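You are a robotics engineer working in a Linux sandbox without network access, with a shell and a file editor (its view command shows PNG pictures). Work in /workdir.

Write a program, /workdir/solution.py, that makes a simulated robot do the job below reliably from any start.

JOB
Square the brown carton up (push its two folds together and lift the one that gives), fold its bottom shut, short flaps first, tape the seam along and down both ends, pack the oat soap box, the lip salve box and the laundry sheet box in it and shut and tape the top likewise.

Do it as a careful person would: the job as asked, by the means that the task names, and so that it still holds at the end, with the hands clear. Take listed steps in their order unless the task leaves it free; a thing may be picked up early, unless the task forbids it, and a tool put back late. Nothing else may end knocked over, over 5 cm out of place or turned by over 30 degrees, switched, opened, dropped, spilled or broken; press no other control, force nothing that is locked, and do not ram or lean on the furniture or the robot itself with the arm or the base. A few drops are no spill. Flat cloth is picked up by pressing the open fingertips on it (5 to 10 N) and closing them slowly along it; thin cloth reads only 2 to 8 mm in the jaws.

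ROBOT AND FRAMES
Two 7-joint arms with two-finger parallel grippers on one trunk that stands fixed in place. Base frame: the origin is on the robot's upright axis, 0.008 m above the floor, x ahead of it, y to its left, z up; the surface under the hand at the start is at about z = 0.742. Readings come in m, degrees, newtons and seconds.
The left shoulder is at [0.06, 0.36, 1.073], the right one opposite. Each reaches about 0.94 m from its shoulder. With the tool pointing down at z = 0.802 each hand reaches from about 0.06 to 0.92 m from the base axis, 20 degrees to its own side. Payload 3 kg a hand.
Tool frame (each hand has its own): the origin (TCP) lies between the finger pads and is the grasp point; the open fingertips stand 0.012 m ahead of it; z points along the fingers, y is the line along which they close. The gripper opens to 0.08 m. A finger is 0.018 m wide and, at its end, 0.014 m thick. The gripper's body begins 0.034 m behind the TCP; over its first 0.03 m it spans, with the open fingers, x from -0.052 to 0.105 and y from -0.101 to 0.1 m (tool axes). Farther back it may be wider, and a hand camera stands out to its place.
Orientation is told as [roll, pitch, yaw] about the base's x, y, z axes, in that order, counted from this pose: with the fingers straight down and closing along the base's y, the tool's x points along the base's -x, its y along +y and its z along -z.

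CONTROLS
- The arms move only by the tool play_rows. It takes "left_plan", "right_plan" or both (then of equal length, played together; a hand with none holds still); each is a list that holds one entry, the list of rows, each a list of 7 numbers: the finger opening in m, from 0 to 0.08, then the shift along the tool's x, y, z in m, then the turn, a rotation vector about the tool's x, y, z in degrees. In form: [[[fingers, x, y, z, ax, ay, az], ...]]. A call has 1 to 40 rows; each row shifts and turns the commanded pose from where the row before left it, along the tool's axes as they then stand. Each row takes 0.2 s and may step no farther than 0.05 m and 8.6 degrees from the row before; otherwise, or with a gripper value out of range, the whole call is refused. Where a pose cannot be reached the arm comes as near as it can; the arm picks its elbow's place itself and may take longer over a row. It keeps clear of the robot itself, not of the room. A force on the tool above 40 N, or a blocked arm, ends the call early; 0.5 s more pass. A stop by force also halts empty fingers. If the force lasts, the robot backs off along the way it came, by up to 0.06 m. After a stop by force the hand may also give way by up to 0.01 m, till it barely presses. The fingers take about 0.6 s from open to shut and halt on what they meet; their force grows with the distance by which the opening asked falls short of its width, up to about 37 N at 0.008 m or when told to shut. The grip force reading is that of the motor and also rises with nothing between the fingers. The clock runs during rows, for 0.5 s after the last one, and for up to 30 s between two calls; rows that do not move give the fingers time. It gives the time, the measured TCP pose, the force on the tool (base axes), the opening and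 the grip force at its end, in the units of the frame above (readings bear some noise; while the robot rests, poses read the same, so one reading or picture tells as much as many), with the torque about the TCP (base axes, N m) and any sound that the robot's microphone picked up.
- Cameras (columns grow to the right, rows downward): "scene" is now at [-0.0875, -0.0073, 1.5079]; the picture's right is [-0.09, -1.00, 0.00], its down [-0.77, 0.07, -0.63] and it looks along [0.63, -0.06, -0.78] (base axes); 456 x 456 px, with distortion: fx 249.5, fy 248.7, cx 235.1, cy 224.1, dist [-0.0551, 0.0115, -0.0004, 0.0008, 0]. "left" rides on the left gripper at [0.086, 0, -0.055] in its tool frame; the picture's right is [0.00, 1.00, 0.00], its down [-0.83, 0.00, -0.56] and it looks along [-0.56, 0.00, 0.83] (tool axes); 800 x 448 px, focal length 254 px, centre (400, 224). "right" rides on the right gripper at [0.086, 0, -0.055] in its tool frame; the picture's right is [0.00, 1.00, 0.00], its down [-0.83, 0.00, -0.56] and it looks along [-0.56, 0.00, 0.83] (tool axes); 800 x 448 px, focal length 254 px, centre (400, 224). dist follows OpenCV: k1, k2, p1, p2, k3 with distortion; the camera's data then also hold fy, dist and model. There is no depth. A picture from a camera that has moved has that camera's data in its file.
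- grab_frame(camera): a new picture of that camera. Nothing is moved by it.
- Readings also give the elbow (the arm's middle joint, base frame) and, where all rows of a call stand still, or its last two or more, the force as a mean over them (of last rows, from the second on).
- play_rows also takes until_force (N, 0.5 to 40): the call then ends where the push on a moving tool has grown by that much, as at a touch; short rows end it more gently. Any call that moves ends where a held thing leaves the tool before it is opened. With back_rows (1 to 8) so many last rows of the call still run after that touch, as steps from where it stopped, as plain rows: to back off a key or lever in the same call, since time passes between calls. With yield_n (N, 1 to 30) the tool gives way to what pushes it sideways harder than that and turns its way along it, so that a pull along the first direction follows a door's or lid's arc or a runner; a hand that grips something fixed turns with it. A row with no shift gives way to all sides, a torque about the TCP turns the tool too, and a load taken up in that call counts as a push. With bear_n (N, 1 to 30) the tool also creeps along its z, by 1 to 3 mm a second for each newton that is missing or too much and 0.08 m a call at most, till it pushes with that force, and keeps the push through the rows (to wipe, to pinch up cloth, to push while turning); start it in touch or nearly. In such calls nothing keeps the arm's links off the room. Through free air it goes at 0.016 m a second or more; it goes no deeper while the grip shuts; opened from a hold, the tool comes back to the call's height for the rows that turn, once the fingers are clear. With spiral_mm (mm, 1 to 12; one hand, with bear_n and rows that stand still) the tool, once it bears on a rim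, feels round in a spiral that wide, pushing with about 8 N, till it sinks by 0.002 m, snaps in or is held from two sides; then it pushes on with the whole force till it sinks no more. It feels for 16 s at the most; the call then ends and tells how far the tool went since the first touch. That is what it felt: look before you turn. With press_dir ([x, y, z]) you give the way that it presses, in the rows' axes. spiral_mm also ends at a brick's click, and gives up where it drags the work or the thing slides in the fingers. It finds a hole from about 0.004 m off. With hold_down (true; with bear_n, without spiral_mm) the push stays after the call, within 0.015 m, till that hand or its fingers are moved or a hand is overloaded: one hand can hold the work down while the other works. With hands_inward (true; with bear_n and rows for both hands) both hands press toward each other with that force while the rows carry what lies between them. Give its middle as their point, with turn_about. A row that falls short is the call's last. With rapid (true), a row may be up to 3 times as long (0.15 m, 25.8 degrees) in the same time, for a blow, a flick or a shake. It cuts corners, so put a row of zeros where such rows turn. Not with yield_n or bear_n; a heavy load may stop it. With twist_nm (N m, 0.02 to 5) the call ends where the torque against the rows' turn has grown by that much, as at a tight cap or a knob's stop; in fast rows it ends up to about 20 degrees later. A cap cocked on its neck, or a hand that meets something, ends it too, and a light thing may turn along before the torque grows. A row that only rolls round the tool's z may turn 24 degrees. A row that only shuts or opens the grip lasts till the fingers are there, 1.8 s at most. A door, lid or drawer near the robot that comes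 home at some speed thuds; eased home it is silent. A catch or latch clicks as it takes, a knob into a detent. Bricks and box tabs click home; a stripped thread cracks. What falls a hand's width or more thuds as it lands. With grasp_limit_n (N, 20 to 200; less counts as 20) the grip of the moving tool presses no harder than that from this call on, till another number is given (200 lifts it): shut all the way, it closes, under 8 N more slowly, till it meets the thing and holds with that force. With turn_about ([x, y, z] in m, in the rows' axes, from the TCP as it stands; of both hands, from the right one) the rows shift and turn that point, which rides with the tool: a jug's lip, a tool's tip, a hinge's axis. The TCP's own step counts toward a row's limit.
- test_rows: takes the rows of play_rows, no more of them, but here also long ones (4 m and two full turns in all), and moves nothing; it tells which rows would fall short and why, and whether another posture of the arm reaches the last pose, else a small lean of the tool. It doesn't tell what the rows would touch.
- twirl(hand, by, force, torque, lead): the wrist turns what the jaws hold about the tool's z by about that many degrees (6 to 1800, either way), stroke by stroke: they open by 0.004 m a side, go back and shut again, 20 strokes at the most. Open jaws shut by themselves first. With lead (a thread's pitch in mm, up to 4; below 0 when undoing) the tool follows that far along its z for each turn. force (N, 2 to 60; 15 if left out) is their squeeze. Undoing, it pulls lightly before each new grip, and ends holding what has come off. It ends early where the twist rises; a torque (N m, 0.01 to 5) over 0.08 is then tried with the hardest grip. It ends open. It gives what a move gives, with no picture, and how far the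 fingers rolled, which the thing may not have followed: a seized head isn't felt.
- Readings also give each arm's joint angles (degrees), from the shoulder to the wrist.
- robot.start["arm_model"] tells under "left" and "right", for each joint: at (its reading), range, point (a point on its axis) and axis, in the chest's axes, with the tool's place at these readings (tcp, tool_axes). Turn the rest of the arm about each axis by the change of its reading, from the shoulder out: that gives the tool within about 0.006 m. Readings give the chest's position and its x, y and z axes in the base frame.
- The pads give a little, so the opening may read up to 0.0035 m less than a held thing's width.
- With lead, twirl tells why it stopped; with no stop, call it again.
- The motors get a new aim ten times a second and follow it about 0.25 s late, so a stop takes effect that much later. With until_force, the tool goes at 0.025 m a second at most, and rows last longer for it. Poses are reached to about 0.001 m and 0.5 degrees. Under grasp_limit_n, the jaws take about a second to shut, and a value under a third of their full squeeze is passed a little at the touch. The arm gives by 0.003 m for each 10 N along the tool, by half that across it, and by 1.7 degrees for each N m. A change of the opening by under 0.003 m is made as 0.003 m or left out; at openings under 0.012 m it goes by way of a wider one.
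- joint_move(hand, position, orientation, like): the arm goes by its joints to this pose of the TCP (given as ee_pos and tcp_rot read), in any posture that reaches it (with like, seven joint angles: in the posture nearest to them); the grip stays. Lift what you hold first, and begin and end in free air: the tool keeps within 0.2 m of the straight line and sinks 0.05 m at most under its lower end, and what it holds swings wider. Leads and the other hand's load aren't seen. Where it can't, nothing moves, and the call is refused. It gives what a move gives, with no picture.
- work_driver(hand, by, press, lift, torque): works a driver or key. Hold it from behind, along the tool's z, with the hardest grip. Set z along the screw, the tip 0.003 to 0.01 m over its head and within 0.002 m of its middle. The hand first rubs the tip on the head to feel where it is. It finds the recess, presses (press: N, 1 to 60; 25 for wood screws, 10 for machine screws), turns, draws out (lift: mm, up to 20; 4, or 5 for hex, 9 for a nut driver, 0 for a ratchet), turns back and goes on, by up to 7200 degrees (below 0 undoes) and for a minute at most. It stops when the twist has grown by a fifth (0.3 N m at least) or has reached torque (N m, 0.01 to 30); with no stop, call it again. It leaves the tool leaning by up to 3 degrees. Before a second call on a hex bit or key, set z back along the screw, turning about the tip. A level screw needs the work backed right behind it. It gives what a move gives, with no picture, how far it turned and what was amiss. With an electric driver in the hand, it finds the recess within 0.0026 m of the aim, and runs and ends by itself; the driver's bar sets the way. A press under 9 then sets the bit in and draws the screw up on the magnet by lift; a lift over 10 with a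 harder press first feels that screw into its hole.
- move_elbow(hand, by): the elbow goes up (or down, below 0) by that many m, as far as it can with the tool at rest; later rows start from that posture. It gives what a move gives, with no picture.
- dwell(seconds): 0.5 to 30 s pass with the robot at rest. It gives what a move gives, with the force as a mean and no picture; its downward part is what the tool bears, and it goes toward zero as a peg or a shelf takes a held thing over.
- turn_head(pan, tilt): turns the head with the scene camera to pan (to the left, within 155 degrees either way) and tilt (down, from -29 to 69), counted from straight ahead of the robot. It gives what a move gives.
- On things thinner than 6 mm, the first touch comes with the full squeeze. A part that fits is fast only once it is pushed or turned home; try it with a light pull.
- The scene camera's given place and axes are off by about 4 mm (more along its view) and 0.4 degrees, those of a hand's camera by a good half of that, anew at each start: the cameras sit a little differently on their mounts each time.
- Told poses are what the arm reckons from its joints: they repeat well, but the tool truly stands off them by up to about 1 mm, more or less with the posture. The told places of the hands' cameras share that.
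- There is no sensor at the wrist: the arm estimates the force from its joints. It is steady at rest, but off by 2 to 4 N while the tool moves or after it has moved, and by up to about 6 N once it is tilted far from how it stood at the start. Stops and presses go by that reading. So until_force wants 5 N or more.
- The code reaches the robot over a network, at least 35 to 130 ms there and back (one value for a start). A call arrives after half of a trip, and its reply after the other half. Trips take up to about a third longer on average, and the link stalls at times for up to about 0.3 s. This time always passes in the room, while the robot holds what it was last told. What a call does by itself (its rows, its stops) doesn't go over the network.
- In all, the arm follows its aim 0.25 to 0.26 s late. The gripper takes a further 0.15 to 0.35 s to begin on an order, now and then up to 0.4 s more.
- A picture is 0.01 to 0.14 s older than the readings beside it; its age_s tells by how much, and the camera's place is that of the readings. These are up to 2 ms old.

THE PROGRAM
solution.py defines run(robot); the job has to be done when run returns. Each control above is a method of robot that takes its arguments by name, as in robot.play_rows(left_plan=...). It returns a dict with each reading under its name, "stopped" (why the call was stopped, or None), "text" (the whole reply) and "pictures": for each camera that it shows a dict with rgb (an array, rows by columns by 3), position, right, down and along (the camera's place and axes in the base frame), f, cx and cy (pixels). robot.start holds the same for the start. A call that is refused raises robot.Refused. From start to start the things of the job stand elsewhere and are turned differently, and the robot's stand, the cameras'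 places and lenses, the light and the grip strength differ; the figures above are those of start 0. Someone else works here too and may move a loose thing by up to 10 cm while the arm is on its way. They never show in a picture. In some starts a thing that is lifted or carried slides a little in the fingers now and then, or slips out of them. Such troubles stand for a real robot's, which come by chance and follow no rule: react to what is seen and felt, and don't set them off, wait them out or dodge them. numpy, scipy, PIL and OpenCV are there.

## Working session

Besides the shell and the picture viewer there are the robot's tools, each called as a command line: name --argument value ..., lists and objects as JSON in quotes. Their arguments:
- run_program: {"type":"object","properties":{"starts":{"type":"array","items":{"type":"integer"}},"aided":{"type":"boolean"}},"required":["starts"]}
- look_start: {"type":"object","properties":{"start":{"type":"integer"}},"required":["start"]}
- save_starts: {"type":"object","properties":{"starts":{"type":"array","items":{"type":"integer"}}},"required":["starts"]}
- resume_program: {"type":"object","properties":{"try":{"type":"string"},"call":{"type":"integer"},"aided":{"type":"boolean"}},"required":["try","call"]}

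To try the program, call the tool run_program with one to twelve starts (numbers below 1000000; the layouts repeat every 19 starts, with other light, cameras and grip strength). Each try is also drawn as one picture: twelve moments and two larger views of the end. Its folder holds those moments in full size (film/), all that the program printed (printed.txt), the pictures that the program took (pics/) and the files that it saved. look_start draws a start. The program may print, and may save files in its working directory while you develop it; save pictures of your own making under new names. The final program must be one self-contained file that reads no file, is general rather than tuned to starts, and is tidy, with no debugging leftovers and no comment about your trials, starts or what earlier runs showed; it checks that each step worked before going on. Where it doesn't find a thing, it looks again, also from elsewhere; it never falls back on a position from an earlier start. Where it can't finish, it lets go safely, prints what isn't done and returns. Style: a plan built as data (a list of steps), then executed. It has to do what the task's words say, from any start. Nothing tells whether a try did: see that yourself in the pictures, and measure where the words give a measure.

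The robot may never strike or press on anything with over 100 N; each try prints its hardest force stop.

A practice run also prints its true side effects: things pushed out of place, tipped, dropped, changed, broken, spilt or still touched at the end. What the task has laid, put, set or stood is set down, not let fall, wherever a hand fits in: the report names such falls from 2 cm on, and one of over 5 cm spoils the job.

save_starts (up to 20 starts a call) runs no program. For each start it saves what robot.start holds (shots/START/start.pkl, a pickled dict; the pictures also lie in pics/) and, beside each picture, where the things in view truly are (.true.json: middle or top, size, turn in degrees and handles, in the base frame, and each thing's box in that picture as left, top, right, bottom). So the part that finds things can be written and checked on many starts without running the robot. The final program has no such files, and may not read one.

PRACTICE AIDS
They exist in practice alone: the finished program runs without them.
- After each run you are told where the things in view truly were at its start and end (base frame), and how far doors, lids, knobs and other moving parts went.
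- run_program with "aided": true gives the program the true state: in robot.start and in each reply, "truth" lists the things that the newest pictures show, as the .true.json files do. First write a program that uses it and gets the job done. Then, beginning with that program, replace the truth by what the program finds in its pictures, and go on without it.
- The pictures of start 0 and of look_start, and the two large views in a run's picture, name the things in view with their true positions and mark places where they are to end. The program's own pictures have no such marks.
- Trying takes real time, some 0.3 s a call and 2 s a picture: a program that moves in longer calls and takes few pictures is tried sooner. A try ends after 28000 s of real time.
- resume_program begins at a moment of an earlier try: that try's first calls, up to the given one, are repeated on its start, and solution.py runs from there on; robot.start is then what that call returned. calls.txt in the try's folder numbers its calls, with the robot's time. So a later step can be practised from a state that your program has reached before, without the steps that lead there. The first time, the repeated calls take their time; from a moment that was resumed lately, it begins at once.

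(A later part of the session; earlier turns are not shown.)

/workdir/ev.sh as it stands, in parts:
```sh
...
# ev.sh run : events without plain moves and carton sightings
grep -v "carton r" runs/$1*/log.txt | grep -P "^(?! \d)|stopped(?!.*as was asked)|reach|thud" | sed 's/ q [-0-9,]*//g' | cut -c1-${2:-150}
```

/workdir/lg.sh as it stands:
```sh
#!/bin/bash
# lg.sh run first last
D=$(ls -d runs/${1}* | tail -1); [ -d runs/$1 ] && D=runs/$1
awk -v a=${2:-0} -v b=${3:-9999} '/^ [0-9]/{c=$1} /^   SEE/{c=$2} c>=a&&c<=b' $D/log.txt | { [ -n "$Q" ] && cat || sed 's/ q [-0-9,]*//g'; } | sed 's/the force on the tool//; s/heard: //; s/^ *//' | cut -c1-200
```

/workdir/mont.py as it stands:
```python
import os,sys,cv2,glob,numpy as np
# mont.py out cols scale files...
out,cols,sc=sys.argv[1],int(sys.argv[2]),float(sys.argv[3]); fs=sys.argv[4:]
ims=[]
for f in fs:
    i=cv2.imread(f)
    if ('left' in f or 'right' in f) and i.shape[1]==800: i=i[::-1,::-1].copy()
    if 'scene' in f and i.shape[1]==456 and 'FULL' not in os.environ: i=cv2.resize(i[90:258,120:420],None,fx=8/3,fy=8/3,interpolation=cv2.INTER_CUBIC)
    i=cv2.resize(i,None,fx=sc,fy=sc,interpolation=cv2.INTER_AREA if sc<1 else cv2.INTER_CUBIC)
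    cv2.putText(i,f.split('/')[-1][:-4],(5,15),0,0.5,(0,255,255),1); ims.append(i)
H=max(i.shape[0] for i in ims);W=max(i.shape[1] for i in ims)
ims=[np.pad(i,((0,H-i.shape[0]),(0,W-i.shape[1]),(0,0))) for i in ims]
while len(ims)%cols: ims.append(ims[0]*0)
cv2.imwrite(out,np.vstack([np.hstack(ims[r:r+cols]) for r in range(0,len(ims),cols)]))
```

run_program --starts '[111,130,133,134,135,136,137,138]' --aided true

```text
start 111: the program ran to its end; ended at 928 s after 462 calls; force stops 0; side effects: none; picture: runs/077_start111/film.png
truly, at the start (base frame, m): brown carton middle [0.672, -0.286, 0.756], turned -100.0 degrees; oat soap box middle [0.649, -0.081, 0.774], turned 14.0 degrees; brown carton inside top [0.628, -0.278, 0.832], turned -100.0 degrees; lip salve box middle [0.634, 0.002, 0.769], turned 5.0 degrees; laundry sheet box middle [0.621, 0.08, 0.773], turned 12.0 degrees; brown carton back bottom flap middle [0.559, -0.418, 0.765], turned to 0.0 degrees (shut 90.0, open 0.0); brown carton right bottom flap middle [0.557, -0.454, 0.758], turned to -0.0 degrees (shut 90.0, open 0.0); brown carton back wall middle [0.647, -0.433, 0.765], turned to 178.0 degrees (shut 90.0, open 0.0); brown carton front bottom flap middle [0.585, -0.271, 0.756], turned to 0.0 degrees (shut 90.0, open 0.0); brown carton left bottom flap middle [0.594, -0.237, 0.762], turned to 0.0 degrees (shut 90.0, open 0.0); brown carton left wall middle [0.678, -0.251, 0.762], turned to 2.0 degrees (shut 90.0, open 0.0); brown carton back top flap middle [0.734, -0.448, 0.765], turned to 0.0 degrees (shut 90.0, open 0.0); toiletries tray middle [0.635, -0.002, 0.759], turned 10.0 degrees; brown carton front top flap middle [0.76, -0.3, 0.756], turned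 to 0.0 degrees (shut 90.0, open 0.0); brown carton left top flap middle [0.762, -0.265, 0.762], turned to 0.0 degrees (shut 90.0, open 0.0)
truly, at the end (base frame, m): brown carton middle [0.603, -0.354, 0.806], turned -170.0 degrees; brown carton right top flap middle [0.514, -0.291, 0.853], turned to 90.0 degrees (shut 90.0, open 0.0); brown carton front top flap middle [0.596, -0.316, 0.857], turned to 90.3 degrees (shut 90.0, open 0.0); brown carton right wall middle [0.477, -0.298, 0.806], turned to 88.1 degrees (shut 90.0, open 0.0); brown carton back top flap middle [0.578, -0.241, 0.857], turned to 90.3 degrees (shut 90.0, open 0.0); brown carton left top flap middle [0.66, -0.267, 0.853], turned to 90.0 degrees (shut 90.0, open 0.0); brown carton back wall middle [0.571, -0.204, 0.806], turned to 91.9 degrees (shut 90.0, open 0.0)
truly, parts that move: brown carton back bottom flap turns from 90 (shut) to 0 (open) degrees: 0 at the start, -1.4 to 90.3 on the way, 90 at the end; brown carton right bottom flap turns from 90 (shut) to 0 (open) degrees: -0 at the start, -0 to 145.9 on the way, 89.7 at the end; brown carton back wall turns from 90 (shut) to 0 (open) degrees: 178 at the start, 46.2 to 178 on the way, 91.9 at the end; brown carton front bottom flap turns from 90 (shut) to 0 (open) degrees: 0 at the start, -1.5 to 90.3 on the way, 90 at the end; brown carton left bottom flap turns from 90 (shut) to 0 (open) degrees: 0 at the start, 0 to 143.7 on the way, 89.7 at the end; brown carton left wall turns from 90 (shut) to 0 (open) degrees: 2 at the start, 2 to 133.8 on the way, 88.1 at the end; brown carton back top flap turns from 90 (shut) to 0 (open) degrees: 0 at the start, -101.9 to 90.3 on the way, 90.3 at the end; brown carton front top flap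 turns from 90 (shut) to 0 (open) degrees: 0 at the start, -101.8 to 90.3 on the way, 90.3 at the end

start 130: the program ran to its end; ended at 940 s after 461 calls; force stops 0; side effects: none; picture: runs/077_start130/film.png
truly, at the start (base frame, m): brown carton middle [0.672, -0.286, 0.756], turned -100.0 degrees; oat soap box middle [0.649, -0.081, 0.774], turned 14.0 degrees; brown carton inside top [0.628, -0.278, 0.832], turned -100.0 degrees; lip salve box middle [0.634, 0.002, 0.769], turned 5.0 degrees; laundry sheet box middle [0.621, 0.08, 0.773], turned 12.0 degrees; brown carton back bottom flap middle [0.559, -0.418, 0.765], turned to 0.0 degrees (shut 90.0, open 0.0); brown carton right bottom flap middle [0.557, -0.454, 0.758], turned to -0.0 degrees (shut 90.0, open 0.0); brown carton back wall middle [0.647, -0.433, 0.765], turned to 178.0 degrees (shut 90.0, open 0.0); brown carton front bottom flap middle [0.585, -0.271, 0.756], turned to 0.0 degrees (shut 90.0, open 0.0); brown carton left bottom flap middle [0.594, -0.237, 0.762], turned to 0.0 degrees (shut 90.0, open 0.0); toiletries tray middle [0.635, -0.002, 0.759], turned 10.0 degrees; brown carton left wall middle [0.678, -0.251, 0.762], turned to 2.0 degrees (shut 90.0, open 0.0); brown carton back top flap middle [0.734, -0.448, 0.765], turned to 0.0 degrees (shut 90.0, open 0.0); brown carton front top flap middle [0.76, -0.3, 0.756], turned to 0.0 degrees (shut 90.0, open 0.0)
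truly, at the end (base frame, m): brown carton middle [0.604, -0.367, 0.806], turned -170.0 degrees; brown carton right top flap middle [0.516, -0.303, 0.853], turned to 90.0 degrees (shut 90.0, open 0.0); brown carton front top flap middle [0.598, -0.329, 0.857], turned to 90.3 degrees (shut 90.0, open 0.0); brown carton right wall middle [0.479, -0.31, 0.806], turned to 88.4 degrees (shut 90.0, open 0.0); brown carton back top flap middle [0.581, -0.254, 0.857], turned to 90.3 degrees (shut 90.0, open 0.0); brown carton left top flap middle [0.662, -0.28, 0.853], turned to 90.0 degrees (shut 90.0, open 0.0); brown carton back wall middle [0.574, -0.216, 0.806], turned to 91.6 degrees (shut 90.0, open 0.0)
truly, parts that move: brown carton back bottom flap turns from 90 (shut) to 0 (open) degrees: 0 at the start, -1.5 to 90.3 on the way, 90 at the end; brown carton right bottom flap turns from 90 (shut) to 0 (open) degrees: -0 at the start, -0 to 147.6 on the way, 89.7 at the end; brown carton back wall turns from 90 (shut) to 0 (open) degrees: 178 at the start, 46.1 to 178 on the way, 91.6 at the end; brown carton front bottom flap turns from 90 (shut) to 0 (open) degrees: 0 at the start, -1.5 to 90.3 on the way, 90 at the end; brown carton left bottom flap turns from 90 (shut) to 0 (open) degrees: 0 at the start, 0 to 143.5 on the way, 89.7 at the end; brown carton left wall turns from 90 (shut) to 0 (open) degrees: 2 at the start, 2 to 133.9 on the way, 88.4 at the end; brown carton back top flap turns from 90 (shut) to 0 (open) degrees: 0 at the start, -101.5 to 90.3 on the way, 90.3 at the end; brown carton front top flap turns from 90 (shut) to 0 (open) degrees: 0 at the start, -102.1 to 90.3 on the way, 90.3 at the end

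start 133: the program ran to its end; ended at 1058 s after 494 calls; force stops 0; side effects: none; picture: runs/077_start133/film.png
truly, at the start (base frame, m): brown carton middle [0.635, -0.165, 0.744], turned -86.0 degrees; oat soap box middle [0.562, 0.257, 0.762], turned -156.0 degrees; brown carton inside top [0.59, -0.168, 0.821], turned -86.0 degrees; lip salve box middle [0.592, 0.178, 0.757], turned -165.0 degrees; laundry sheet box middle [0.619, 0.103, 0.761], turned -158.0 degrees; brown carton back bottom flap middle [0.558, -0.321, 0.753], turned to 0.0 degrees (shut 90.0, open 0.0); brown carton back wall middle [0.646, -0.314, 0.753], turned to 178.0 degrees (shut 90.0, open 0.0); toiletries tray middle [0.59, 0.182, 0.747], turned -160.0 degrees; brown carton front bottom flap middle [0.546, -0.171, 0.744], turned to 0.0 degrees (shut 90.0, open 0.0); brown carton left bottom flap middle [0.548, -0.136, 0.751], turned to 0.0 degrees (shut 90.0, open 0.0); brown carton back top flap middle [0.735, -0.307, 0.753], turned to 0.0 degrees (shut 90.0, open 0.0); brown carton left wall middle [0.632, -0.13, 0.751], turned to 2.0 degrees (shut 90.0, open 0.0); brown carton front top flap middle [0.724, -0.158, 0.744], turned to 0.0 degrees (shut 90.0, open 0.0); brown carton left top flap middle [0.717, -0.123, 0.751], turned to 0.0 degrees (shut 90.0, open 0.0); orange t-shirt middle [0.924, 0.31, 0.778], its own corners (two of the hem, then the upper outer ends) [[0.937, 0.232, 0.748], [0.922, 0.303, 0.748], [1.017, 0.369, 0.747], [0.854, 0.248, 0.747]], the middle of its top edge [0.939, 0.396, 0.751], 21% lying open; red tape gun middle [0.753, -0.576, 0.771], turned 2.0 degrees
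truly, at the end (base frame, m): brown carton middle [0.696, -0.308, 0.795], turned -159.0 degrees; oat soap box middle [0.567, 0.264, 0.762], turned -157.0 degrees; brown carton inside top [0.668, -0.236, 0.75], turned -159.0 degrees; lip salve box middle [0.592, 0.178, 0.757], turned -165.0 degrees; laundry sheet box middle [0.619, 0.103, 0.761], turned -158.0 degrees; brown carton right top flap middle [0.561, -0.279, 0.88], turned to 0.0 degrees (shut 90.0, open 0.0); brown carton front top flap middle [0.708, -0.338, 0.865], turned to -59.0 degrees (shut 90.0, open 0.0); toiletries tray middle [0.59, 0.182, 0.747], turned -160.0 degrees; brown carton right wall middle [0.561, -0.278, 0.795], turned to 87.4 degrees (shut 90.0, open 0.0)
truly, parts that move: brown carton back bottom flap turns from 90 (shut) to 0 (open) degrees: 0 at the start, -1.4 to 90.3 on the way, 90.2 at the end; brown carton back wall turns from 90 (shut) to 0 (open) degrees: 178 at the start, 46.4 to 178 on the way, 92.6 at the end; brown carton front bottom flap turns from 90 (shut) to 0 (open) degrees: 0 at the start, -1.5 to 90.3 on the way, 90.2 at the end; brown carton left bottom flap turns from 90 (shut) to 0 (open) degrees: 0 at the start, 0 to 145.2 on the way, 89.9 at the end; brown carton back top flap turns from 90 (shut) to 0 (open) degrees: 0 at the start, -101.7 to 1 on the way, -59.1 at the end; brown carton left wall turns from 90 (shut) to 0 (open) degrees: 2 at the start, 2 to 133.6 on the way, 87.4 at the end; brown carton front top flap turns from 90 (shut) to 0 (open) degrees: 0 at the start, -101.7 to 1.2 on the way, -59 at the end; brown carton left top flap turns from 90 (shut) to 0 (open) degrees: 0 at the start, 0 to 0.1 on the way, 0.1 at the end

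start 134: the program ran to its end; ended at 922 s after 464 calls; force stops 0; side effects: none; picture: runs/077_start134/film.png
truly, at the start (base frame, m): brown carton middle [0.622, -0.04, 0.761], turned -107.0 degrees; oat soap box middle [0.616, 0.212, 0.78], turned 71.0 degrees; brown carton inside top [0.58, -0.027, 0.838], turned -107.0 degrees; lip salve box middle [0.539, 0.245, 0.775], turned 62.0 degrees; laundry sheet box middle [0.466, 0.277, 0.779], turned 69.0 degrees; brown carton back bottom flap middle [0.493, -0.157, 0.77], turned to 0.0 degrees (shut 90.0, open 0.0); brown carton back wall middle [0.578, -0.183, 0.77], turned to 178.0 degrees (shut 90.0, open 0.0); brown carton front bottom flap middle [0.538, -0.013, 0.761], turned to 0.0 degrees (shut 90.0, open 0.0); brown carton back top flap middle [0.663, -0.209, 0.77], turned to 0.0 degrees (shut 90.0, open 0.0); brown carton left bottom flap middle [0.552, 0.019, 0.768], turned to 0.0 degrees (shut 90.0, open 0.0); brown carton left wall middle [0.633, -0.006, 0.768], turned to 2.0 degrees (shut 90.0, open 0.0); brown carton front top flap middle [0.707, -0.066, 0.761], turned to 0.0 degrees (shut 90.0, open 0.0); toiletries tray middle [0.543, 0.244, 0.765], turned 67.0 degrees; brown carton left top flap middle [0.714, -0.031, 0.768], turned to 0.0 degrees (shut 90.0, open 0.0); red tape gun middle [0.684, -0.466, 0.789], turned -10.0 degrees
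truly, at the end (base frame, m): brown carton middle [0.674, -0.208, 0.812], turned -170.0 degrees; toiletries tray middle [0.543, 0.244, 0.765], turned 67.0 degrees; red tape gun middle [0.684, -0.466, 0.789], turned -10.0 degrees
truly, parts that move: brown carton back bottom flap turns from 90 (shut) to 0 (open) degrees: 0 at the start, -1.5 to 90.3 on the way, 90 at the end; brown carton back wall turns from 90 (shut) to 0 (open) degrees: 178 at the start, 46.1 to 178 on the way, 91.5 at the end; brown carton front bottom flap turns from 90 (shut) to 0 (open) degrees: 0 at the start, -1.3 to 90.3 on the way, 90 at the end; brown carton back top flap turns from 90 (shut) to 0 (open) degrees: 0 at the start, -102.2 to 90.3 on the way, 90.3 at the end; brown carton left bottom flap turns from 90 (shut) to 0 (open) degrees: 0 at the start, 0 to 143.5 on the way, 89.7 at the end; brown carton left wall turns from 90 (shut) to 0 (open) degrees: 2 at the start, 2 to 133.9 on the way, 88.5 at the end; brown carton front top flap turns from 90 (shut) to 0 (open) degrees: 0 at the start, -102 to 90.3 on the way, 90.3 at the end; brown carton left top flap turns from 90 (shut) to 0 (open) degrees: 0 at the start, 0 to 148.7 on the way, 90 at the end

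start 135: the program ran to its end; ended at 966 s after 476 calls; force stops 0; side effects: none; picture: runs/077_start135/film.png
truly, at the start (base frame, m): brown carton middle [0.562, -0.277, 0.759], turned -85.0 degrees; oat soap box middle [0.535, 0.166, 0.777], turned -148.0 degrees; brown carton inside top [0.517, -0.281, 0.836], turned -85.0 degrees; lip salve box middle [0.575, 0.092, 0.772], turned -157.0 degrees; laundry sheet box middle [0.613, 0.022, 0.776], turned -150.0 degrees; brown carton back wall middle [0.575, -0.426, 0.768], turned to 178.0 degrees (shut 90.0, open 0.0); brown carton back bottom flap middle [0.486, -0.434, 0.768], turned to 0.0 degrees (shut 90.0, open 0.0); brown carton back top flap middle [0.663, -0.418, 0.768], turned to 0.0 degrees (shut 90.0, open 0.0); brown carton front bottom flap middle [0.473, -0.285, 0.759], turned to 0.0 degrees (shut 90.0, open 0.0); brown carton left wall middle [0.559, -0.242, 0.766], turned to 2.0 degrees (shut 90.0, open 0.0); brown carton left bottom flap middle [0.474, -0.249, 0.766], turned to 0.0 degrees (shut 90.0, open 0.0); toiletries tray middle [0.573, 0.096, 0.762], turned -152.0 degrees; brown carton front top flap middle [0.65, -0.269, 0.759], turned to 0.0 degrees (shut 90.0, open 0.0); brown carton left top flap middle [0.643, -0.234, 0.766], turned to 0.0 degrees (shut 90.0, open 0.0); red tape gun middle [0.594, -0.64, 0.786], turned 9.0 degrees; carton leaflet middle [0.885, -0.277, 0.89], turned -103.0 degrees
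truly, at the end (base frame, m): brown carton middle [0.575, -0.276, 0.81], turned -160.0 degrees; brown carton right top flap middle [0.477, -0.229, 0.857], turned to 90.0 degrees (shut 90.0, open 0.0); brown carton front top flap middle [0.562, -0.24, 0.86], turned to 90.3 degrees (shut 90.0, open 0.0); red tape gun middle [0.593, -0.639, 0.786], turned 9.0 degrees; brown carton right wall middle [0.442, -0.242, 0.81], turned to 88.3 degrees (shut 90.0, open 0.0); toiletries tray middle [0.573, 0.096, 0.762], turned -152.0 degrees; brown carton back top flap middle [0.532, -0.169, 0.86], turned to 90.3 degrees (shut 90.0, open 0.0); brown carton left top flap middle [0.616, -0.18, 0.857], turned to 90.0 degrees (shut 90.0, open 0.0)
truly, parts that move: brown carton back wall turns from 90 (shut) to 0 (open) degrees: 178 at the start, 46.1 to 178 on the way, 91.7 at the end; brown carton back bottom flap turns from 90 (shut) to 0 (open) degrees: 0 at the start, -1.5 to 90.3 on the way, 90 at the end; brown carton back top flap turns from 90 (shut) to 0 (open) degrees: 0 at the start, -102.4 to 90.3 on the way, 90.3 at the end; brown carton front bottom flap turns from 90 (shut) to 0 (open) degrees: 0 at the start, -1.5 to 90.3 on the way, 90 at the end; brown carton left wall turns from 90 (shut) to 0 (open) degrees: 2 at the start, 2 to 133.9 on the way, 88.3 at the end; brown carton left bottom flap turns from 90 (shut) to 0 (open) degrees: 0 at the start, 0 to 143.5 on the way, 89.7 at the end; brown carton front top flap turns from 90 (shut) to 0 (open) degrees: 0 at the start, -102.3 to 90.3 on the way, 90.3 at the end; brown carton left top flap turns from 90 (shut) to 0 (open) degrees: 0 at the start, 0 to 146 on the way, 90 at the end

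start 136: the program ran to its end; ended at 945 s after 503 calls; force stops 0; side effects: none; picture: runs/077_start136/film.png
truly, at the start (base frame, m): brown carton middle [0.717, -0.083, 0.745], turned -78.0 degrees; oat soap box middle [0.715, 0.175, 0.763], turned 25.0 degrees; brown carton inside top [0.674, -0.093, 0.822], turned -78.0 degrees; lip salve box middle [0.685, 0.254, 0.758], turned 16.0 degrees; laundry sheet box middle [0.657, 0.329, 0.762], turned 23.0 degrees; brown carton back bottom flap middle [0.661, -0.248, 0.754], turned to 0.0 degrees (shut 90.0, open 0.0); brown carton back wall middle [0.748, -0.23, 0.754], turned to 178.0 degrees (shut 90.0, open 0.0); toiletries tray middle [0.687, 0.25, 0.748], turned 21.0 degrees; brown carton front bottom flap middle [0.63, -0.102, 0.745], turned to 0.0 degrees (shut 90.0, open 0.0); brown carton left bottom flap middle [0.627, -0.067, 0.751], turned to 0.0 degrees (shut 90.0, open 0.0); brown carton left wall middle [0.71, -0.049, 0.751], turned to 2.0 degrees (shut 90.0, open 0.0); brown carton back top flap middle [0.835, -0.212, 0.754], turned to 0.0 degrees (shut 90.0, open 0.0); brown carton front top flap middle [0.804, -0.065, 0.745], turned to 0.0 degrees (shut 90.0, open 0.0); brown carton left top flap middle [0.793, -0.031, 0.751], turned to 0.0 degrees (shut 90.0, open 0.0); red tape gun middle [0.751, -0.524, 0.772], turned -3.0 degrees
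truly, at the end (base frame, m): brown carton middle [0.651, -0.145, 0.796], turned -160.0 degrees; toiletries tray middle [0.686, 0.25, 0.748], turned 21.0 degrees; brown carton back top flap middle [0.608, -0.038, 0.846], turned to 90.3 degrees (shut 90.0, open 0.0); brown carton back wall middle [0.594, -0.002, 0.796], turned to 91.7 degrees (shut 90.0, open 0.0)
truly, parts that move: brown carton back bottom flap turns from 90 (shut) to 0 (open) degrees: 0 at the start, -0.2 to 90.3 on the way, 90 at the end; brown carton back wall turns from 90 (shut) to 0 (open) degrees: 178 at the start, 45.9 to 178 on the way, 91.7 at the end; brown carton front bottom flap turns from 90 (shut) to 0 (open) degrees: 0 at the start, 0 to 90.3 on the way, 90 at the end; brown carton left bottom flap turns from 90 (shut) to 0 (open) degrees: 0 at the start, 0 to 143.5 on the way, 89.7 at the end; brown carton left wall turns from 90 (shut) to 0 (open) degrees: 2 at the start, 2 to 134.1 on the way, 88.3 at the end; brown carton back top flap turns from 90 (shut) to 0 (open) degrees: 0 at the start, -102.6 to 90.3 on the way, 90.3 at the end; brown carton front top flap turns from 90 (shut) to 0 (open) degrees: 0 at the start, -101.8 to 90.3 on the way, 90.3 at the end; brown carton left top flap turns from 90 (shut) to 0 (open) degrees: 0 at the start, 0 to 142 on the way, 90 at the end

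start 137: the program ran to its end; ended at 927 s after 463 calls; force stops 0; side effects: none; picture: runs/077_start137/film.png
truly, at the start (base frame, m): brown carton middle [0.629, -0.164, 0.761], turned -96.0 degrees; oat soap box middle [0.517, 0.232, 0.779], turned -86.0 degrees; brown carton inside top [0.585, -0.159, 0.838], turned -96.0 degrees; lip salve box middle [0.601, 0.232, 0.774], turned -95.0 degrees; laundry sheet box middle [0.681, 0.232, 0.778], turned -88.0 degrees; brown carton back bottom flap middle [0.525, -0.303, 0.77], turned to 0.0 degrees (shut 90.0, open 0.0); brown carton front bottom flap middle [0.541, -0.154, 0.761], turned to 0.0 degrees (shut 90.0, open 0.0); toiletries tray middle [0.597, 0.232, 0.764], turned -90.0 degrees; brown carton left bottom flap middle [0.549, -0.12, 0.767], turned to 0.0 degrees (shut 90.0, open 0.0); brown carton back wall middle [0.613, -0.313, 0.77], turned to 178.0 degrees (shut 90.0, open 0.0); brown carton left wall middle [0.633, -0.129, 0.767], turned to 2.0 degrees (shut 90.0, open 0.0); brown carton back top flap middle [0.701, -0.322, 0.77], turned to 0.0 degrees (shut 90.0, open 0.0); orange t-shirt middle [0.916, 0.287, 0.795], its own corners (two of the hem, then the upper outer ends) [[0.921, 0.208, 0.765], [0.912, 0.28, 0.765], [1.014, 0.336, 0.764], [0.839, 0.232, 0.764]], the middle of its top edge [0.939, 0.371, 0.768], 21% lying open; brown carton front top flap middle [0.718, -0.173, 0.761], turned to 0.0 degrees (shut 90.0, open 0.0); brown carton left top flap middle [0.718, -0.138, 0.767], turned to 0.0 degrees (shut 90.0, open 0.0); washing tub middle [0.925, 0.284, 0.794], turned -90.0 degrees
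truly, at the end (base frame, m): brown carton middle [0.594, -0.273, 0.812], turned -160.0 degrees; brown carton right top flap middle [0.496, -0.225, 0.858], turned to 90.0 degrees (shut 90.0, open 0.0); toiletries tray middle [0.597, 0.232, 0.764], turned -90.0 degrees; brown carton front top flap middle [0.581, -0.237, 0.862], turned to 90.3 degrees (shut 90.0, open 0.0); brown carton right wall middle [0.46, -0.239, 0.812], turned to 88.5 degrees (shut 90.0, open 0.0); brown carton back top flap middle [0.551, -0.165, 0.862], turned to 90.3 degrees (shut 90.0, open 0.0); red tape gun middle [0.699, -0.601, 0.788], turned -6.0 degrees
truly, parts that move: brown carton back bottom flap turns from 90 (shut) to 0 (open) degrees: 0 at the start, -1.5 to 90.3 on the way, 90 at the end; brown carton front bottom flap turns from 90 (shut) to 0 (open) degrees: 0 at the start, -1.5 to 90.3 on the way, 90 at the end; brown carton left bottom flap turns from 90 (shut) to 0 (open) degrees: 0 at the start, 0 to 143.9 on the way, 89.7 at the end; brown carton back wall turns from 90 (shut) to 0 (open) degrees: 178 at the start, 46.3 to 178 on the way, 91.5 at the end; brown carton left wall turns from 90 (shut) to 0 (open) degrees: 2 at the start, 2 to 133.7 on the way, 88.5 at the end; brown carton back top flap turns from 90 (shut) to 0 (open) degrees: 0 at the start, -102.5 to 90.3 on the way, 90.3 at the end; brown carton front top flap turns from 90 (shut) to 0 (open) degrees: 0 at the start, -102.3 to 90.3 on the way, 90.3 at the end; brown carton left top flap turns from 90 (shut) to 0 (open) degrees: 0 at the start, 0 to 147.6 on the way, 90 at the end

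start 138: the program ran to its end; ended at 971 s after 491 calls; force stops 0; side effects: none; picture: runs/077_start138/film.png
truly, at the start (base frame, m): brown carton middle [0.559, -0.047, 0.759], turned -98.0 degrees; oat soap box middle [0.609, 0.208, 0.778], turned 47.0 degrees; brown carton inside top [0.515, -0.041, 0.836], turned -98.0 degrees; lip salve box middle [0.551, 0.269, 0.773], turned 38.0 degrees; laundry sheet box middle [0.496, 0.328, 0.777], turned 45.0 degrees; brown carton back top flap middle [0.625, -0.208, 0.769], turned to 0.0 degrees (shut 90.0, open 0.0); brown carton back wall middle [0.537, -0.195, 0.769], turned to 178.0 degrees (shut 90.0, open 0.0); toiletries tray middle [0.554, 0.266, 0.763], turned 43.0 degrees; brown carton front top flap middle [0.647, -0.06, 0.759], turned to 0.0 degrees (shut 90.0, open 0.0); brown carton left top flap middle [0.648, -0.024, 0.766], turned to 0.0 degrees (shut 90.0, open 0.0); brown carton back bottom flap middle [0.45, -0.183, 0.769], turned to 0.0 degrees (shut 90.0, open 0.0); brown carton left wall middle [0.564, -0.012, 0.766], turned to 2.0 degrees (shut 90.0, open 0.0); red tape gun middle [0.587, -0.444, 0.787], turned -13.0 degrees; brown carton front bottom flap middle [0.471, -0.034, 0.759], turned to 0.0 degrees (shut 90.0, open 0.0); brown carton left bottom flap middle [0.48, 0.0, 0.766], turned to 0.0 degrees (shut 90.0, open 0.0); carton leaflet middle [0.923, -0.048, 0.89], turned -95.0 degrees
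truly, at the end (base frame, m): brown carton middle [0.569, -0.173, 0.81], turned -150.0 degrees; toiletries tray middle [0.554, 0.266, 0.763], turned 43.0 degrees; red tape gun middle [0.589, -0.444, 0.787], turned -13.0 degrees; brown carton back top flap middle [0.506, -0.076, 0.861], turned to 90.3 degrees (shut 90.0, open 0.0); brown carton back wall middle [0.487, -0.043, 0.81], turned to 92.6 degrees (shut 90.0, open 0.0); brown carton right top flap middle [0.463, -0.144, 0.857], turned to 90.0 degrees (shut 90.0, open 0.0)
truly, parts that move: brown carton back top flap turns from 90 (shut) to 0 (open) degrees: 0 at the start, -102.3 to 90.3 on the way, 90.3 at the end; brown carton back wall turns from 90 (shut) to 0 (open) degrees: 178 at the start, 46.4 to 178 on the way, 92.6 at the end; brown carton front top flap turns from 90 (shut) to 0 (open) degrees: 0 at the start, -102.1 to 90.3 on the way, 90.3 at the end; brown carton left top flap turns from 90 (shut) to 0 (open) degrees: 0 at the start, 0 to 144.5 on the way, 90 at the end; brown carton back bottom flap turns from 90 (shut) to 0 (open) degrees: 0 at the start, -1.5 to 90.3 on the way, 90 at the end; brown carton left wall turns from 90 (shut) to 0 (open) degrees: 2 at the start, 2 to 133.6 on the way, 87.4 at the end; brown carton front bottom flap turns from 90 (shut) to 0 (open) degrees: 0 at the start, -1.4 to 90.3 on the way, 90 at the end; brown carton left bottom flap turns from 90 (shut) to 0 (open) degrees: 0 at the start, 0 to 143.9 on the way, 89.7 at the end
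```

```bash
cd /workdir; cat > s2.sh <<'E'
python3 sm.py $1 | sed 's/s[0-9]* chose m1[0-9]#[0-9]* [0-9]*s | //g; s/NOTE taped 0.0. | //'
E
bash s2.sh 077
```

```text
== 077_start111 s3 chose m2#6 6s | s8 chose m8#8 15s | END t928
== 077_start130 s3 chose m2#6 7s | s3 chose m2#2 3s | s8 chose m8#8 10s | END t940
== 077_start133 s3#22 carton0 NONE | s8#144 gun NONE | s10#279 carton0 NONE | s10#279 carton NONE | TROUBLE 10 #279 pack lay_in the carton has been moved | s10#308 carton0 NONE | s10#308 carton NONE | TROUBLE 10 #308 pack lay_in the carton has been moved | s10#337 carton0 NONE | s10#337 carton NONE | TROUBLE 10 #337 pack lay_in the carton has been moved | s10#366 carton0 NONE | s10#366 carton NONE | END t1058
== 077_start134 END t922
== 077_start135 s8 chose m8#9 18s | END t966
== 077_start136 s11#256 F1 stopped in row 5 (left hand): the held thing left the tool; the commanded p | TROUBLE 11 #256 pack lay_in carry stopped in row 5 (left hand): the held thing left the tool; the commanded pose is now the measur | s12#301 F2 stopped in row 4 (left hand): the held thing left the tool; the commanded p | TROUBLE 12 #301 pack lay_in carry stopped in row 4 (left hand): the held thing left the tool; the commanded pose is now the measur | NOTE refused 365 joint_move right it found no way there; nothing moved | END t944
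== 077_start137 s9#207 carton0 NONE | END t927
== 077_start138 NOTE pressed 1,1,1,1,1,1,1,1,0 | END t971
```

```bash
cd /workdir && ls runs | tail -3 && ./lg.sh 077_start133 262 280 | cut -c1-170; grep -n "CHOSE" runs/077_start133/log.txt | cut -c1-100 | head -12; ls runs/077_start133/pics | grep "^27[0-9]" | grep png; head -12 dev/see.py | cut -c1-200; cat pic.sh | cut -c1-250
```

```text
077_start136
077_start137
077_start138
262 t525 | l 624,-133,905 F 0,1,0 w70.0 | r 708,-342,906 F -0,0,-0 w70.0
263 t527 | l 624,-133,1013 F -0,2,1 w70.0 | r 707,-343,1013 F 1,1,-1 w70.0
264 t528 | r 689,-371,1133 F 0,1,-1 w70.0
265 t529 | l 598,-121,1133 F -0,2,0 w70.0
266 t531 | l 598,-121,1134 F -0,2,0 w80.0 | r 689,-370,1133 F -2,0,-1 w80.0
SEE 268 carton r0.25 true (665,-238,742) 111.6 upr c92.6 f0,0,-59,-59 err -0,1,1/0.1 c1 f0,-0,-1,0 q0.48,0.80
269 t535 | l 439,597,1103 F 0,3,-0 w80.0
270 t538 | r 552,241,1013 F -0,-1,-1 w80.0
271 t539 | r 567,258,893 F 0,0,0 w80.0
SEE 272 box r0.16 true (562,257,746) -156.0 err -1,-0,1/0.2 q0.41,0.98
273 t541 | r 565,258,822 F 1,-0,-0 w70.9
274 t544 | r 566,258,777 F -0,-0,0 w70.9
275 t545 | r 566,258,777 F 0,0,0 w53.1
276 t554 | r 658,-206,993 F -1,0,-1 w53.1
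277 t555 | r 664,-233,973 F -0,0,-2 w53.1
SEE 279 carton r0 true (665,-238,742) 111.6 upr c92.6 f0,0,-59,-59 err NONE 
SEE 279 carton r0.16 true (665,-238,742) 111.6 upr c92.6 f0,0,-59,-59 err NONE 
TROUBLE 10 #279 pack lay_in the carton has been moved
PRINT Could not pack the oat soap box: the carton has been moved
25:   CHOSE ['(637,-165,743) 4.3 lyi c2.0 f0,0,0,0', '(639,-189,743) 4.3 lyi c2.0 f0,0,0,0'] m31#5 0
88:   CHOSE (601,-131,743) 70.0 inv c90.0 f0,0,0,0 m19#10 0s
104:   CHOSE [] m20#4 0s
118:   CHOSE [] m23#4 0s
132:   CHOSE [[68.92, 0.04], [110.0, 0.0]] m15#8 12s
240:   CHOSE [[110.51, -0.12], [110.0, -0.04]] m15#4 2s
268:   CHOSE [] m12#1 0s
309:   CHOSE [] m13#1 0s
338:   CHOSE [] m12#1 1s
367:   CHOSE [] m11#1 0s
396:   CHOSE [] m11#1 1s
425:   CHOSE [] m10#1 0s
270_right.png
277_left.png
278_right.png
for f in ('off2','tr','draw'): exec(open('/workdir/dev/%s.py'%f).read())
from vis import load
import os,re
def dec(v):
    if isinstance(v, tuple) and len(v) and isinstance(v[0], str):
        if v[0] == '@' and 'colour' in v[2]: d = dec(v[2]); c = d.pop('colour'); return Box(**d, name=c and next(n for n in BOXES if BOXES[n][1] == c))
        if v[0] == '@': return globals()[v[1]](**dec(v[2]))
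        if v[0] == '%':
            return min([c for _,c in BOXES.values()],key=lambda c:abs(np.mean(c.hue)-np.mean(v[1][0])))
    if isinstance(v, dict): return {k: dec(x) for k, x in v.items()}
    return v
def picfile(d,tag):
#!/bin/bash
# pic.sh run lastN cols scale
D=$(ls -d runs/${1}* | tail -1); rm -f m.png; python3 mont.py m.png ${3:-2} ${4:-1} $(ls $D/pics/*.png | tail -${2:-2})
```

```bash
cd /workdir && n=$(grep -n "pressed 1,1,1,1,1,1,1,1,0" runs/077_start138/log.txt | cut -d: -f1); sed -n "$((n-50)),$((n+10))p" runs/077_start138/log.txt | grep "rip\|pressed" | sed 's/ q [-0-9,]*//g; s/| l [^|]*//' | cut -c1-100
```

```text
 422 t858 | r 634,-48,1000 F 6,2,-7 w22.1 heard: rip
 424 t860 | r 634,-49,1017 F 5,2,-6 w22.1 heard: rip
 426 t863 | r 634,-49,1036 F 3,2,-8 w22.1 heard: rip
   pressed 1,1,1
 429 t868 | r 615,-59,1056 F 2,-1,1 w22.0 heard: rip
 431 t870 | r 599,-69,1056 F 3,-0,2 w22.0 heard: rip
 433 t873 | r 582,-78,1055 F 2,2,2 w22.0 heard: rip
   pressed 1,1,1
 440 t888 | r 566,-87,1055 F 2,1,3 w22.0 heard: rip
 442 t891 | r 539,-102,1055 F 2,2,3 w22.0 heard: rip
 444 t894 | r 511,-119,1054 F 1,1,2 w22.0 heard: rip
 446 t897 | r 483,-135,1051 F 2,1,2 w22.0 heard: rip
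 448 t900 | r 454,-151,1047 F 0,0,2 w22.0 heard: rip
 450 t904 | r 426,-168,1043 F 2,-0,2 w21.8 heard: rip
 452 t906 | r 399,-183,1038 F 1,1,1 w21.8 heard: rip, rip
 454 t910 | r 372,-199,1031 F 1,0,2 w21.8 heard: rip
NOTE pressed 1,1,1,1,1,1,1,1,0
 464 t924 | r 289,-246,954 F -2,-3,-6 w22.0 heard: rip
 466 t927 | r 289,-246,935 F -2,-1,-5 w22.1 heard: rip
 468 t929 | r 289,-246,918 F -2,-2,-7 w22.1 heard: rip
```

```bash
cd /workdir; wc -l src/*.py; grep -n "def " src/f_steps.py | head -120; python3 mont.py m.png 2 1 runs/077_start133/pics/277_left.png runs/077_start133/pics/278_right.png; ls runs/077_start133/pics | tail -40
```

```text
  158 src/a_base.py
  227 src/b_arms.py
  333 src/c_things.py
  337 src/d_eyes.py
  208 src/e_plan.py
  602 src/f_steps.py
 1865 total
9:    def __init__(self, robot):
25:    def room(self):
28:    def rest_pose(self, hand, *things):
34:    def travel(self, goals):
38:    def rest(self, *hands):
41:    def viewpoint(self, hand, target, swing, rise):
47:    def look(self, name, find, target, hands=HANDS):
58:    def look_at_carton(self, hands=HANDS, **expected):
66:    def approach_carton(self, poses):
75:    def hover(self, name, hand, find, grip_pose, get_at):
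88:    def holds_something(self):
91:    def set_down(self):
95:    def let_go(self):
99:        def release():
114:    def recover(self):
127:    def seek(self, name, find, target, hands=HANDS):
131:    def find_work(self):
138:    def find_neighbours(self):
149:    def feel_table(self):
164:    def make_room(self):
177:    def touch_table(self, hand):
186:    def open_up(self):
200:        def path(corners, presses):
212:    def square_up(self):
216:        def cradle(corner):
233:    def stand_up(self):
251:    def place_for(self, chore):
269:    def turn_over(self):
273:        def bottom_up():
292:    def fold_short_flaps(self):
311:    def bend_long_flaps(self, bend, rest):
322:    def fold_long_flaps(self):
326:    def raise_long_flaps(self):
330:    def spread_long_flaps(self):
336:    def pack(self, name):
337:        def packed():
351:    def take_box(self, hand, name):
354:        def grip_pose(box):
357:        def get_at(box):
364:        def put_back():
381:    def topple(self, hand, box):
390:    def lay_in(self, hand, name):
404:    def release_box(self, hand, pose):
411:    def tape(self):
412:        def holds():
425:    def hold_flaps(self):
434:    def take_gun(self):
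454:    def get_at_gun(self, gun):
472:    def turn_gun(self, roll):
475:        def margins(gun):
487:    def press_tape(self, stations, normal, depth, at_ease):
506:    def lay_tape(self):
532:    def change_hold(self):
541:    def put_gun_back(self):
549:    def lay_gun_down(self):
585:def run(robot):
472_right.json
472_right.png
473_scene.json
473_scene.png
474_left.json
474_left.png
475_right.json
475_right.png
487_left.json
487_left.png
488_right.json
488_right.png
494_right.json
494_right.png
501_left.json
501_left.png
502_right.json
502_right.png
503_scene.json
503_scene.png
504_left.json
504_left.png
505_right.json
505_right.png
517_left.json
517_left.png
518_right.json
518_right.png
524_right.json
524_right.png
531_left.json
531_left.png
532_right.json
532_right.png
533_scene.json
533_scene.png
534_left.json
534_left.png
535_right.json
535_right.png
```

View /workdir/m.png

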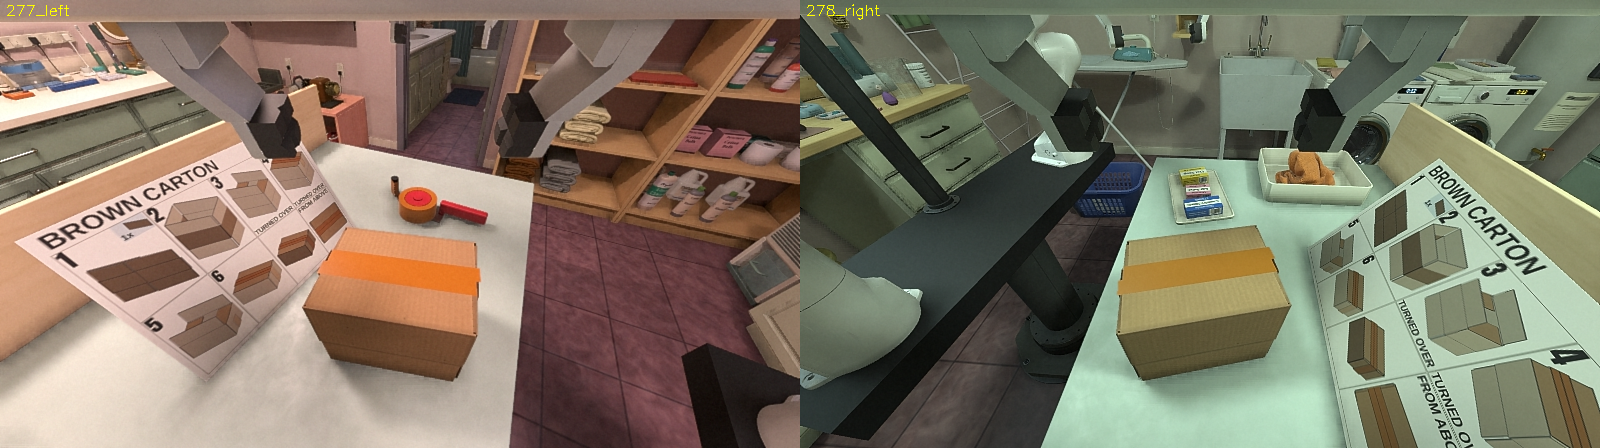

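```bash
cd /workdir; sed -n 1,135p src/f_steps.py
```

```text
# ---------------------------------------------------------------- the steps

VIEW_SIDE = {"left": 120, "right": 280}


class Job:
    """What is known of the work, and the steps that do it."""

    def __init__(self, robot):
        self.arms = Arms(robot)
        self.eyes = Eyes(self.arms)
        self.table = SWEET_SPOT[2]
        self.carton = self.gun_home = self.tray = self.edge = None
        self.forms = []  # what else the carton may look like after the move under way
        self.things = {}  # the tape gun, then the boxes that are not packed yet
        self.views = {}
        self.tape_laid = False  # by what was heard
        self.snug = HANDLE_WIDTH  # the opening of the fingers while the gun sits straight in them
        self.lifted = None  # the box that was taken last
        self.carrying = ()
        self.put_back = None  # how to be rid of what is being carried

    # -- getting about and looking

    def room(self):
        return Room(self.arms.model, self.edge, self.tray, *self.things.values())

    def rest_pose(self, hand, *things):
        """Far enough out for the other hand to work at these things."""
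        pose = Pose(np.array([0.44, 0.27 if hand == "left" else -0.5, self.table + 0.36]), FINGERS_DOWN, 0.08)
        out = level(90 if hand == "left" else -90)
        return pose.moved(out * max([0, *((thing.foot - pose.place) @ out + 0.34 for thing in things)]))

    def travel(self, goals):
        tall = self.carton is None or any(form.stance == "inverted" for form in (self.carton, *self.forms))
        self.arms.travel(goals, self.table + (0.33 if tall else 0.27))

    def rest(self, *hands):
        self.travel({hand: self.rest_pose(hand) for hand in hands or HANDS})

    def viewpoint(self, hand, target, swing, rise):
        height = self.table + 0.39 + 0.7 * (target[2] - self.table) + rise
        poses = [view_pose(target, VIEW_SIDE[hand] + swing - back, distance, height)
                 for distance in np.arange(0.23, 0.5, 0.05) for back in ((0, -20) if hand == "left" else (0, 20, 40))]
        return choose(poses, lambda pose: [self.arms.model[hand].margin([pose])])

    def look(self, name, find, target, hands=HANDS):
        """Lifts the hands to look at `target`, from one side after another and then farther off, till `find` succeeds."""
        beyond = SWEET_SPOT + [0.15, 0, 0]
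        for aim, swing, rise in ((target, 0, 0), (target, -35, 0.05), (target, 30, -0.03), (beyond, 0, 0.08)):
            self.travel({hand: self.viewpoint(hand, aim, swing, rise) for hand in hands})
            views = self.eyes.views(*hands)
            self.views.update(zip(hands, views))
            if found := find(views):
                return found
        raise Trouble(f"the {name} is not to be seen")

    def look_at_carton(self, hands=HANDS, **expected):
        self.carton = replace(self.carton, **expected)
        guesses = [self.carton, *self.forms]
        self.carton = self.look("carton", lambda views: best_fit(views, [find_carton(views, guess, 0.25) for guess in guesses]),
                                guesses[-1].middle_point(), hands)
        self.forms = []
        return self.carton

    def approach_carton(self, poses):
        """Goes to the poses before a touch, and makes sure that nobody has moved the carton meanwhile."""
        carton, goals = self.carton, {hand: poses.get(hand, self.rest_pose(hand, self.carton)) for hand in HANDS}
        self.travel(goals)
        if not still_there(self.eyes.views(*HANDS), carton):
            if not self.look_at_carton().near(carton):
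                raise Trouble("the carton has been moved")
            self.travel(goals)

    def hover(self, name, hand, find, grip_pose, get_at):
        """Brings a hand over a thing, and follows that till it is seen where it was expected."""
        for _ in range(5):
            thing = get_at(self.things[name])
            above = {hand: grip_pose(thing).moved(0.115 * UP).opened(0.08)}
            self.travel(above)
            seen = self.things[name] = (find(self.eyes.views(hand), thing, 0.16)
                                        or self.look(name, lambda views: find(views, thing, 0.6), thing.foot, (hand,)))
            if seen.near(thing):
                self.travel(above)
                return seen
        raise Trouble(f"the {name} does not stay in its place")

    def holds_something(self):
        return self.carrying == HANDS or any(self.arms.opening(hand) > 0.0008 for hand in self.carrying)

    def set_down(self):
        if self.arms.shift({hand: -0.3 * UP for hand in self.carrying}, step=0.004, until_force=8):
            self.carrying = ()

    def let_go(self):
        """Sets down what is being carried, and takes both hands out of the way."""
        arms = self.arms

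        def release():
            arms.move({hand: arms.pose(hand).opened(min(0.08, arms.opening(hand) + 0.015)) for hand in HANDS})
            arms.move({hand: arms.aim[hand].backed(0.03) for hand in HANDS}, step=0.01)

        for _ in range(2):
            with suppress(Trouble, arms.robot.Refused):
                if self.holds_something():
                    self.put_back()
        if self.holds_something():
            raise Trouble("what is in the hand could not be set down")
        self.carrying = ()
        for move in (release, partial(self.rest, "right"), partial(self.rest, "left"), self.rest):
            with suppress(Trouble, arms.robot.Refused):
                move()

    def recover(self):
        """Gets the hands free, looks at the carton, and takes a gun that has slipped back to its place."""
        self.let_go()
        if self.tray:
            self.look_at_carton()
        if self.gun_home:
            self.rest("left")
            self.take_gun()
            self.lay_gun_down()
        self.rest()

    # -- finding the things

    def seek(self, name, find, target, hands=HANDS):
        """Tries the last pictures first."""
        return find([self.views[hand] for hand in hands]) or self.look(name, find, target, hands)

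    def find_work(self):
        self.rest()
        self.views = dict(zip(HANDS, self.eyes.views(*HANDS)))
        flat = Carton(SWEET_SPOT, 0.0, "lying", FLAT)
        carton = self.carton = self.seek("carton", lambda views: find_carton(views, flat, 0.45, 0.02), SWEET_SPOT)
```

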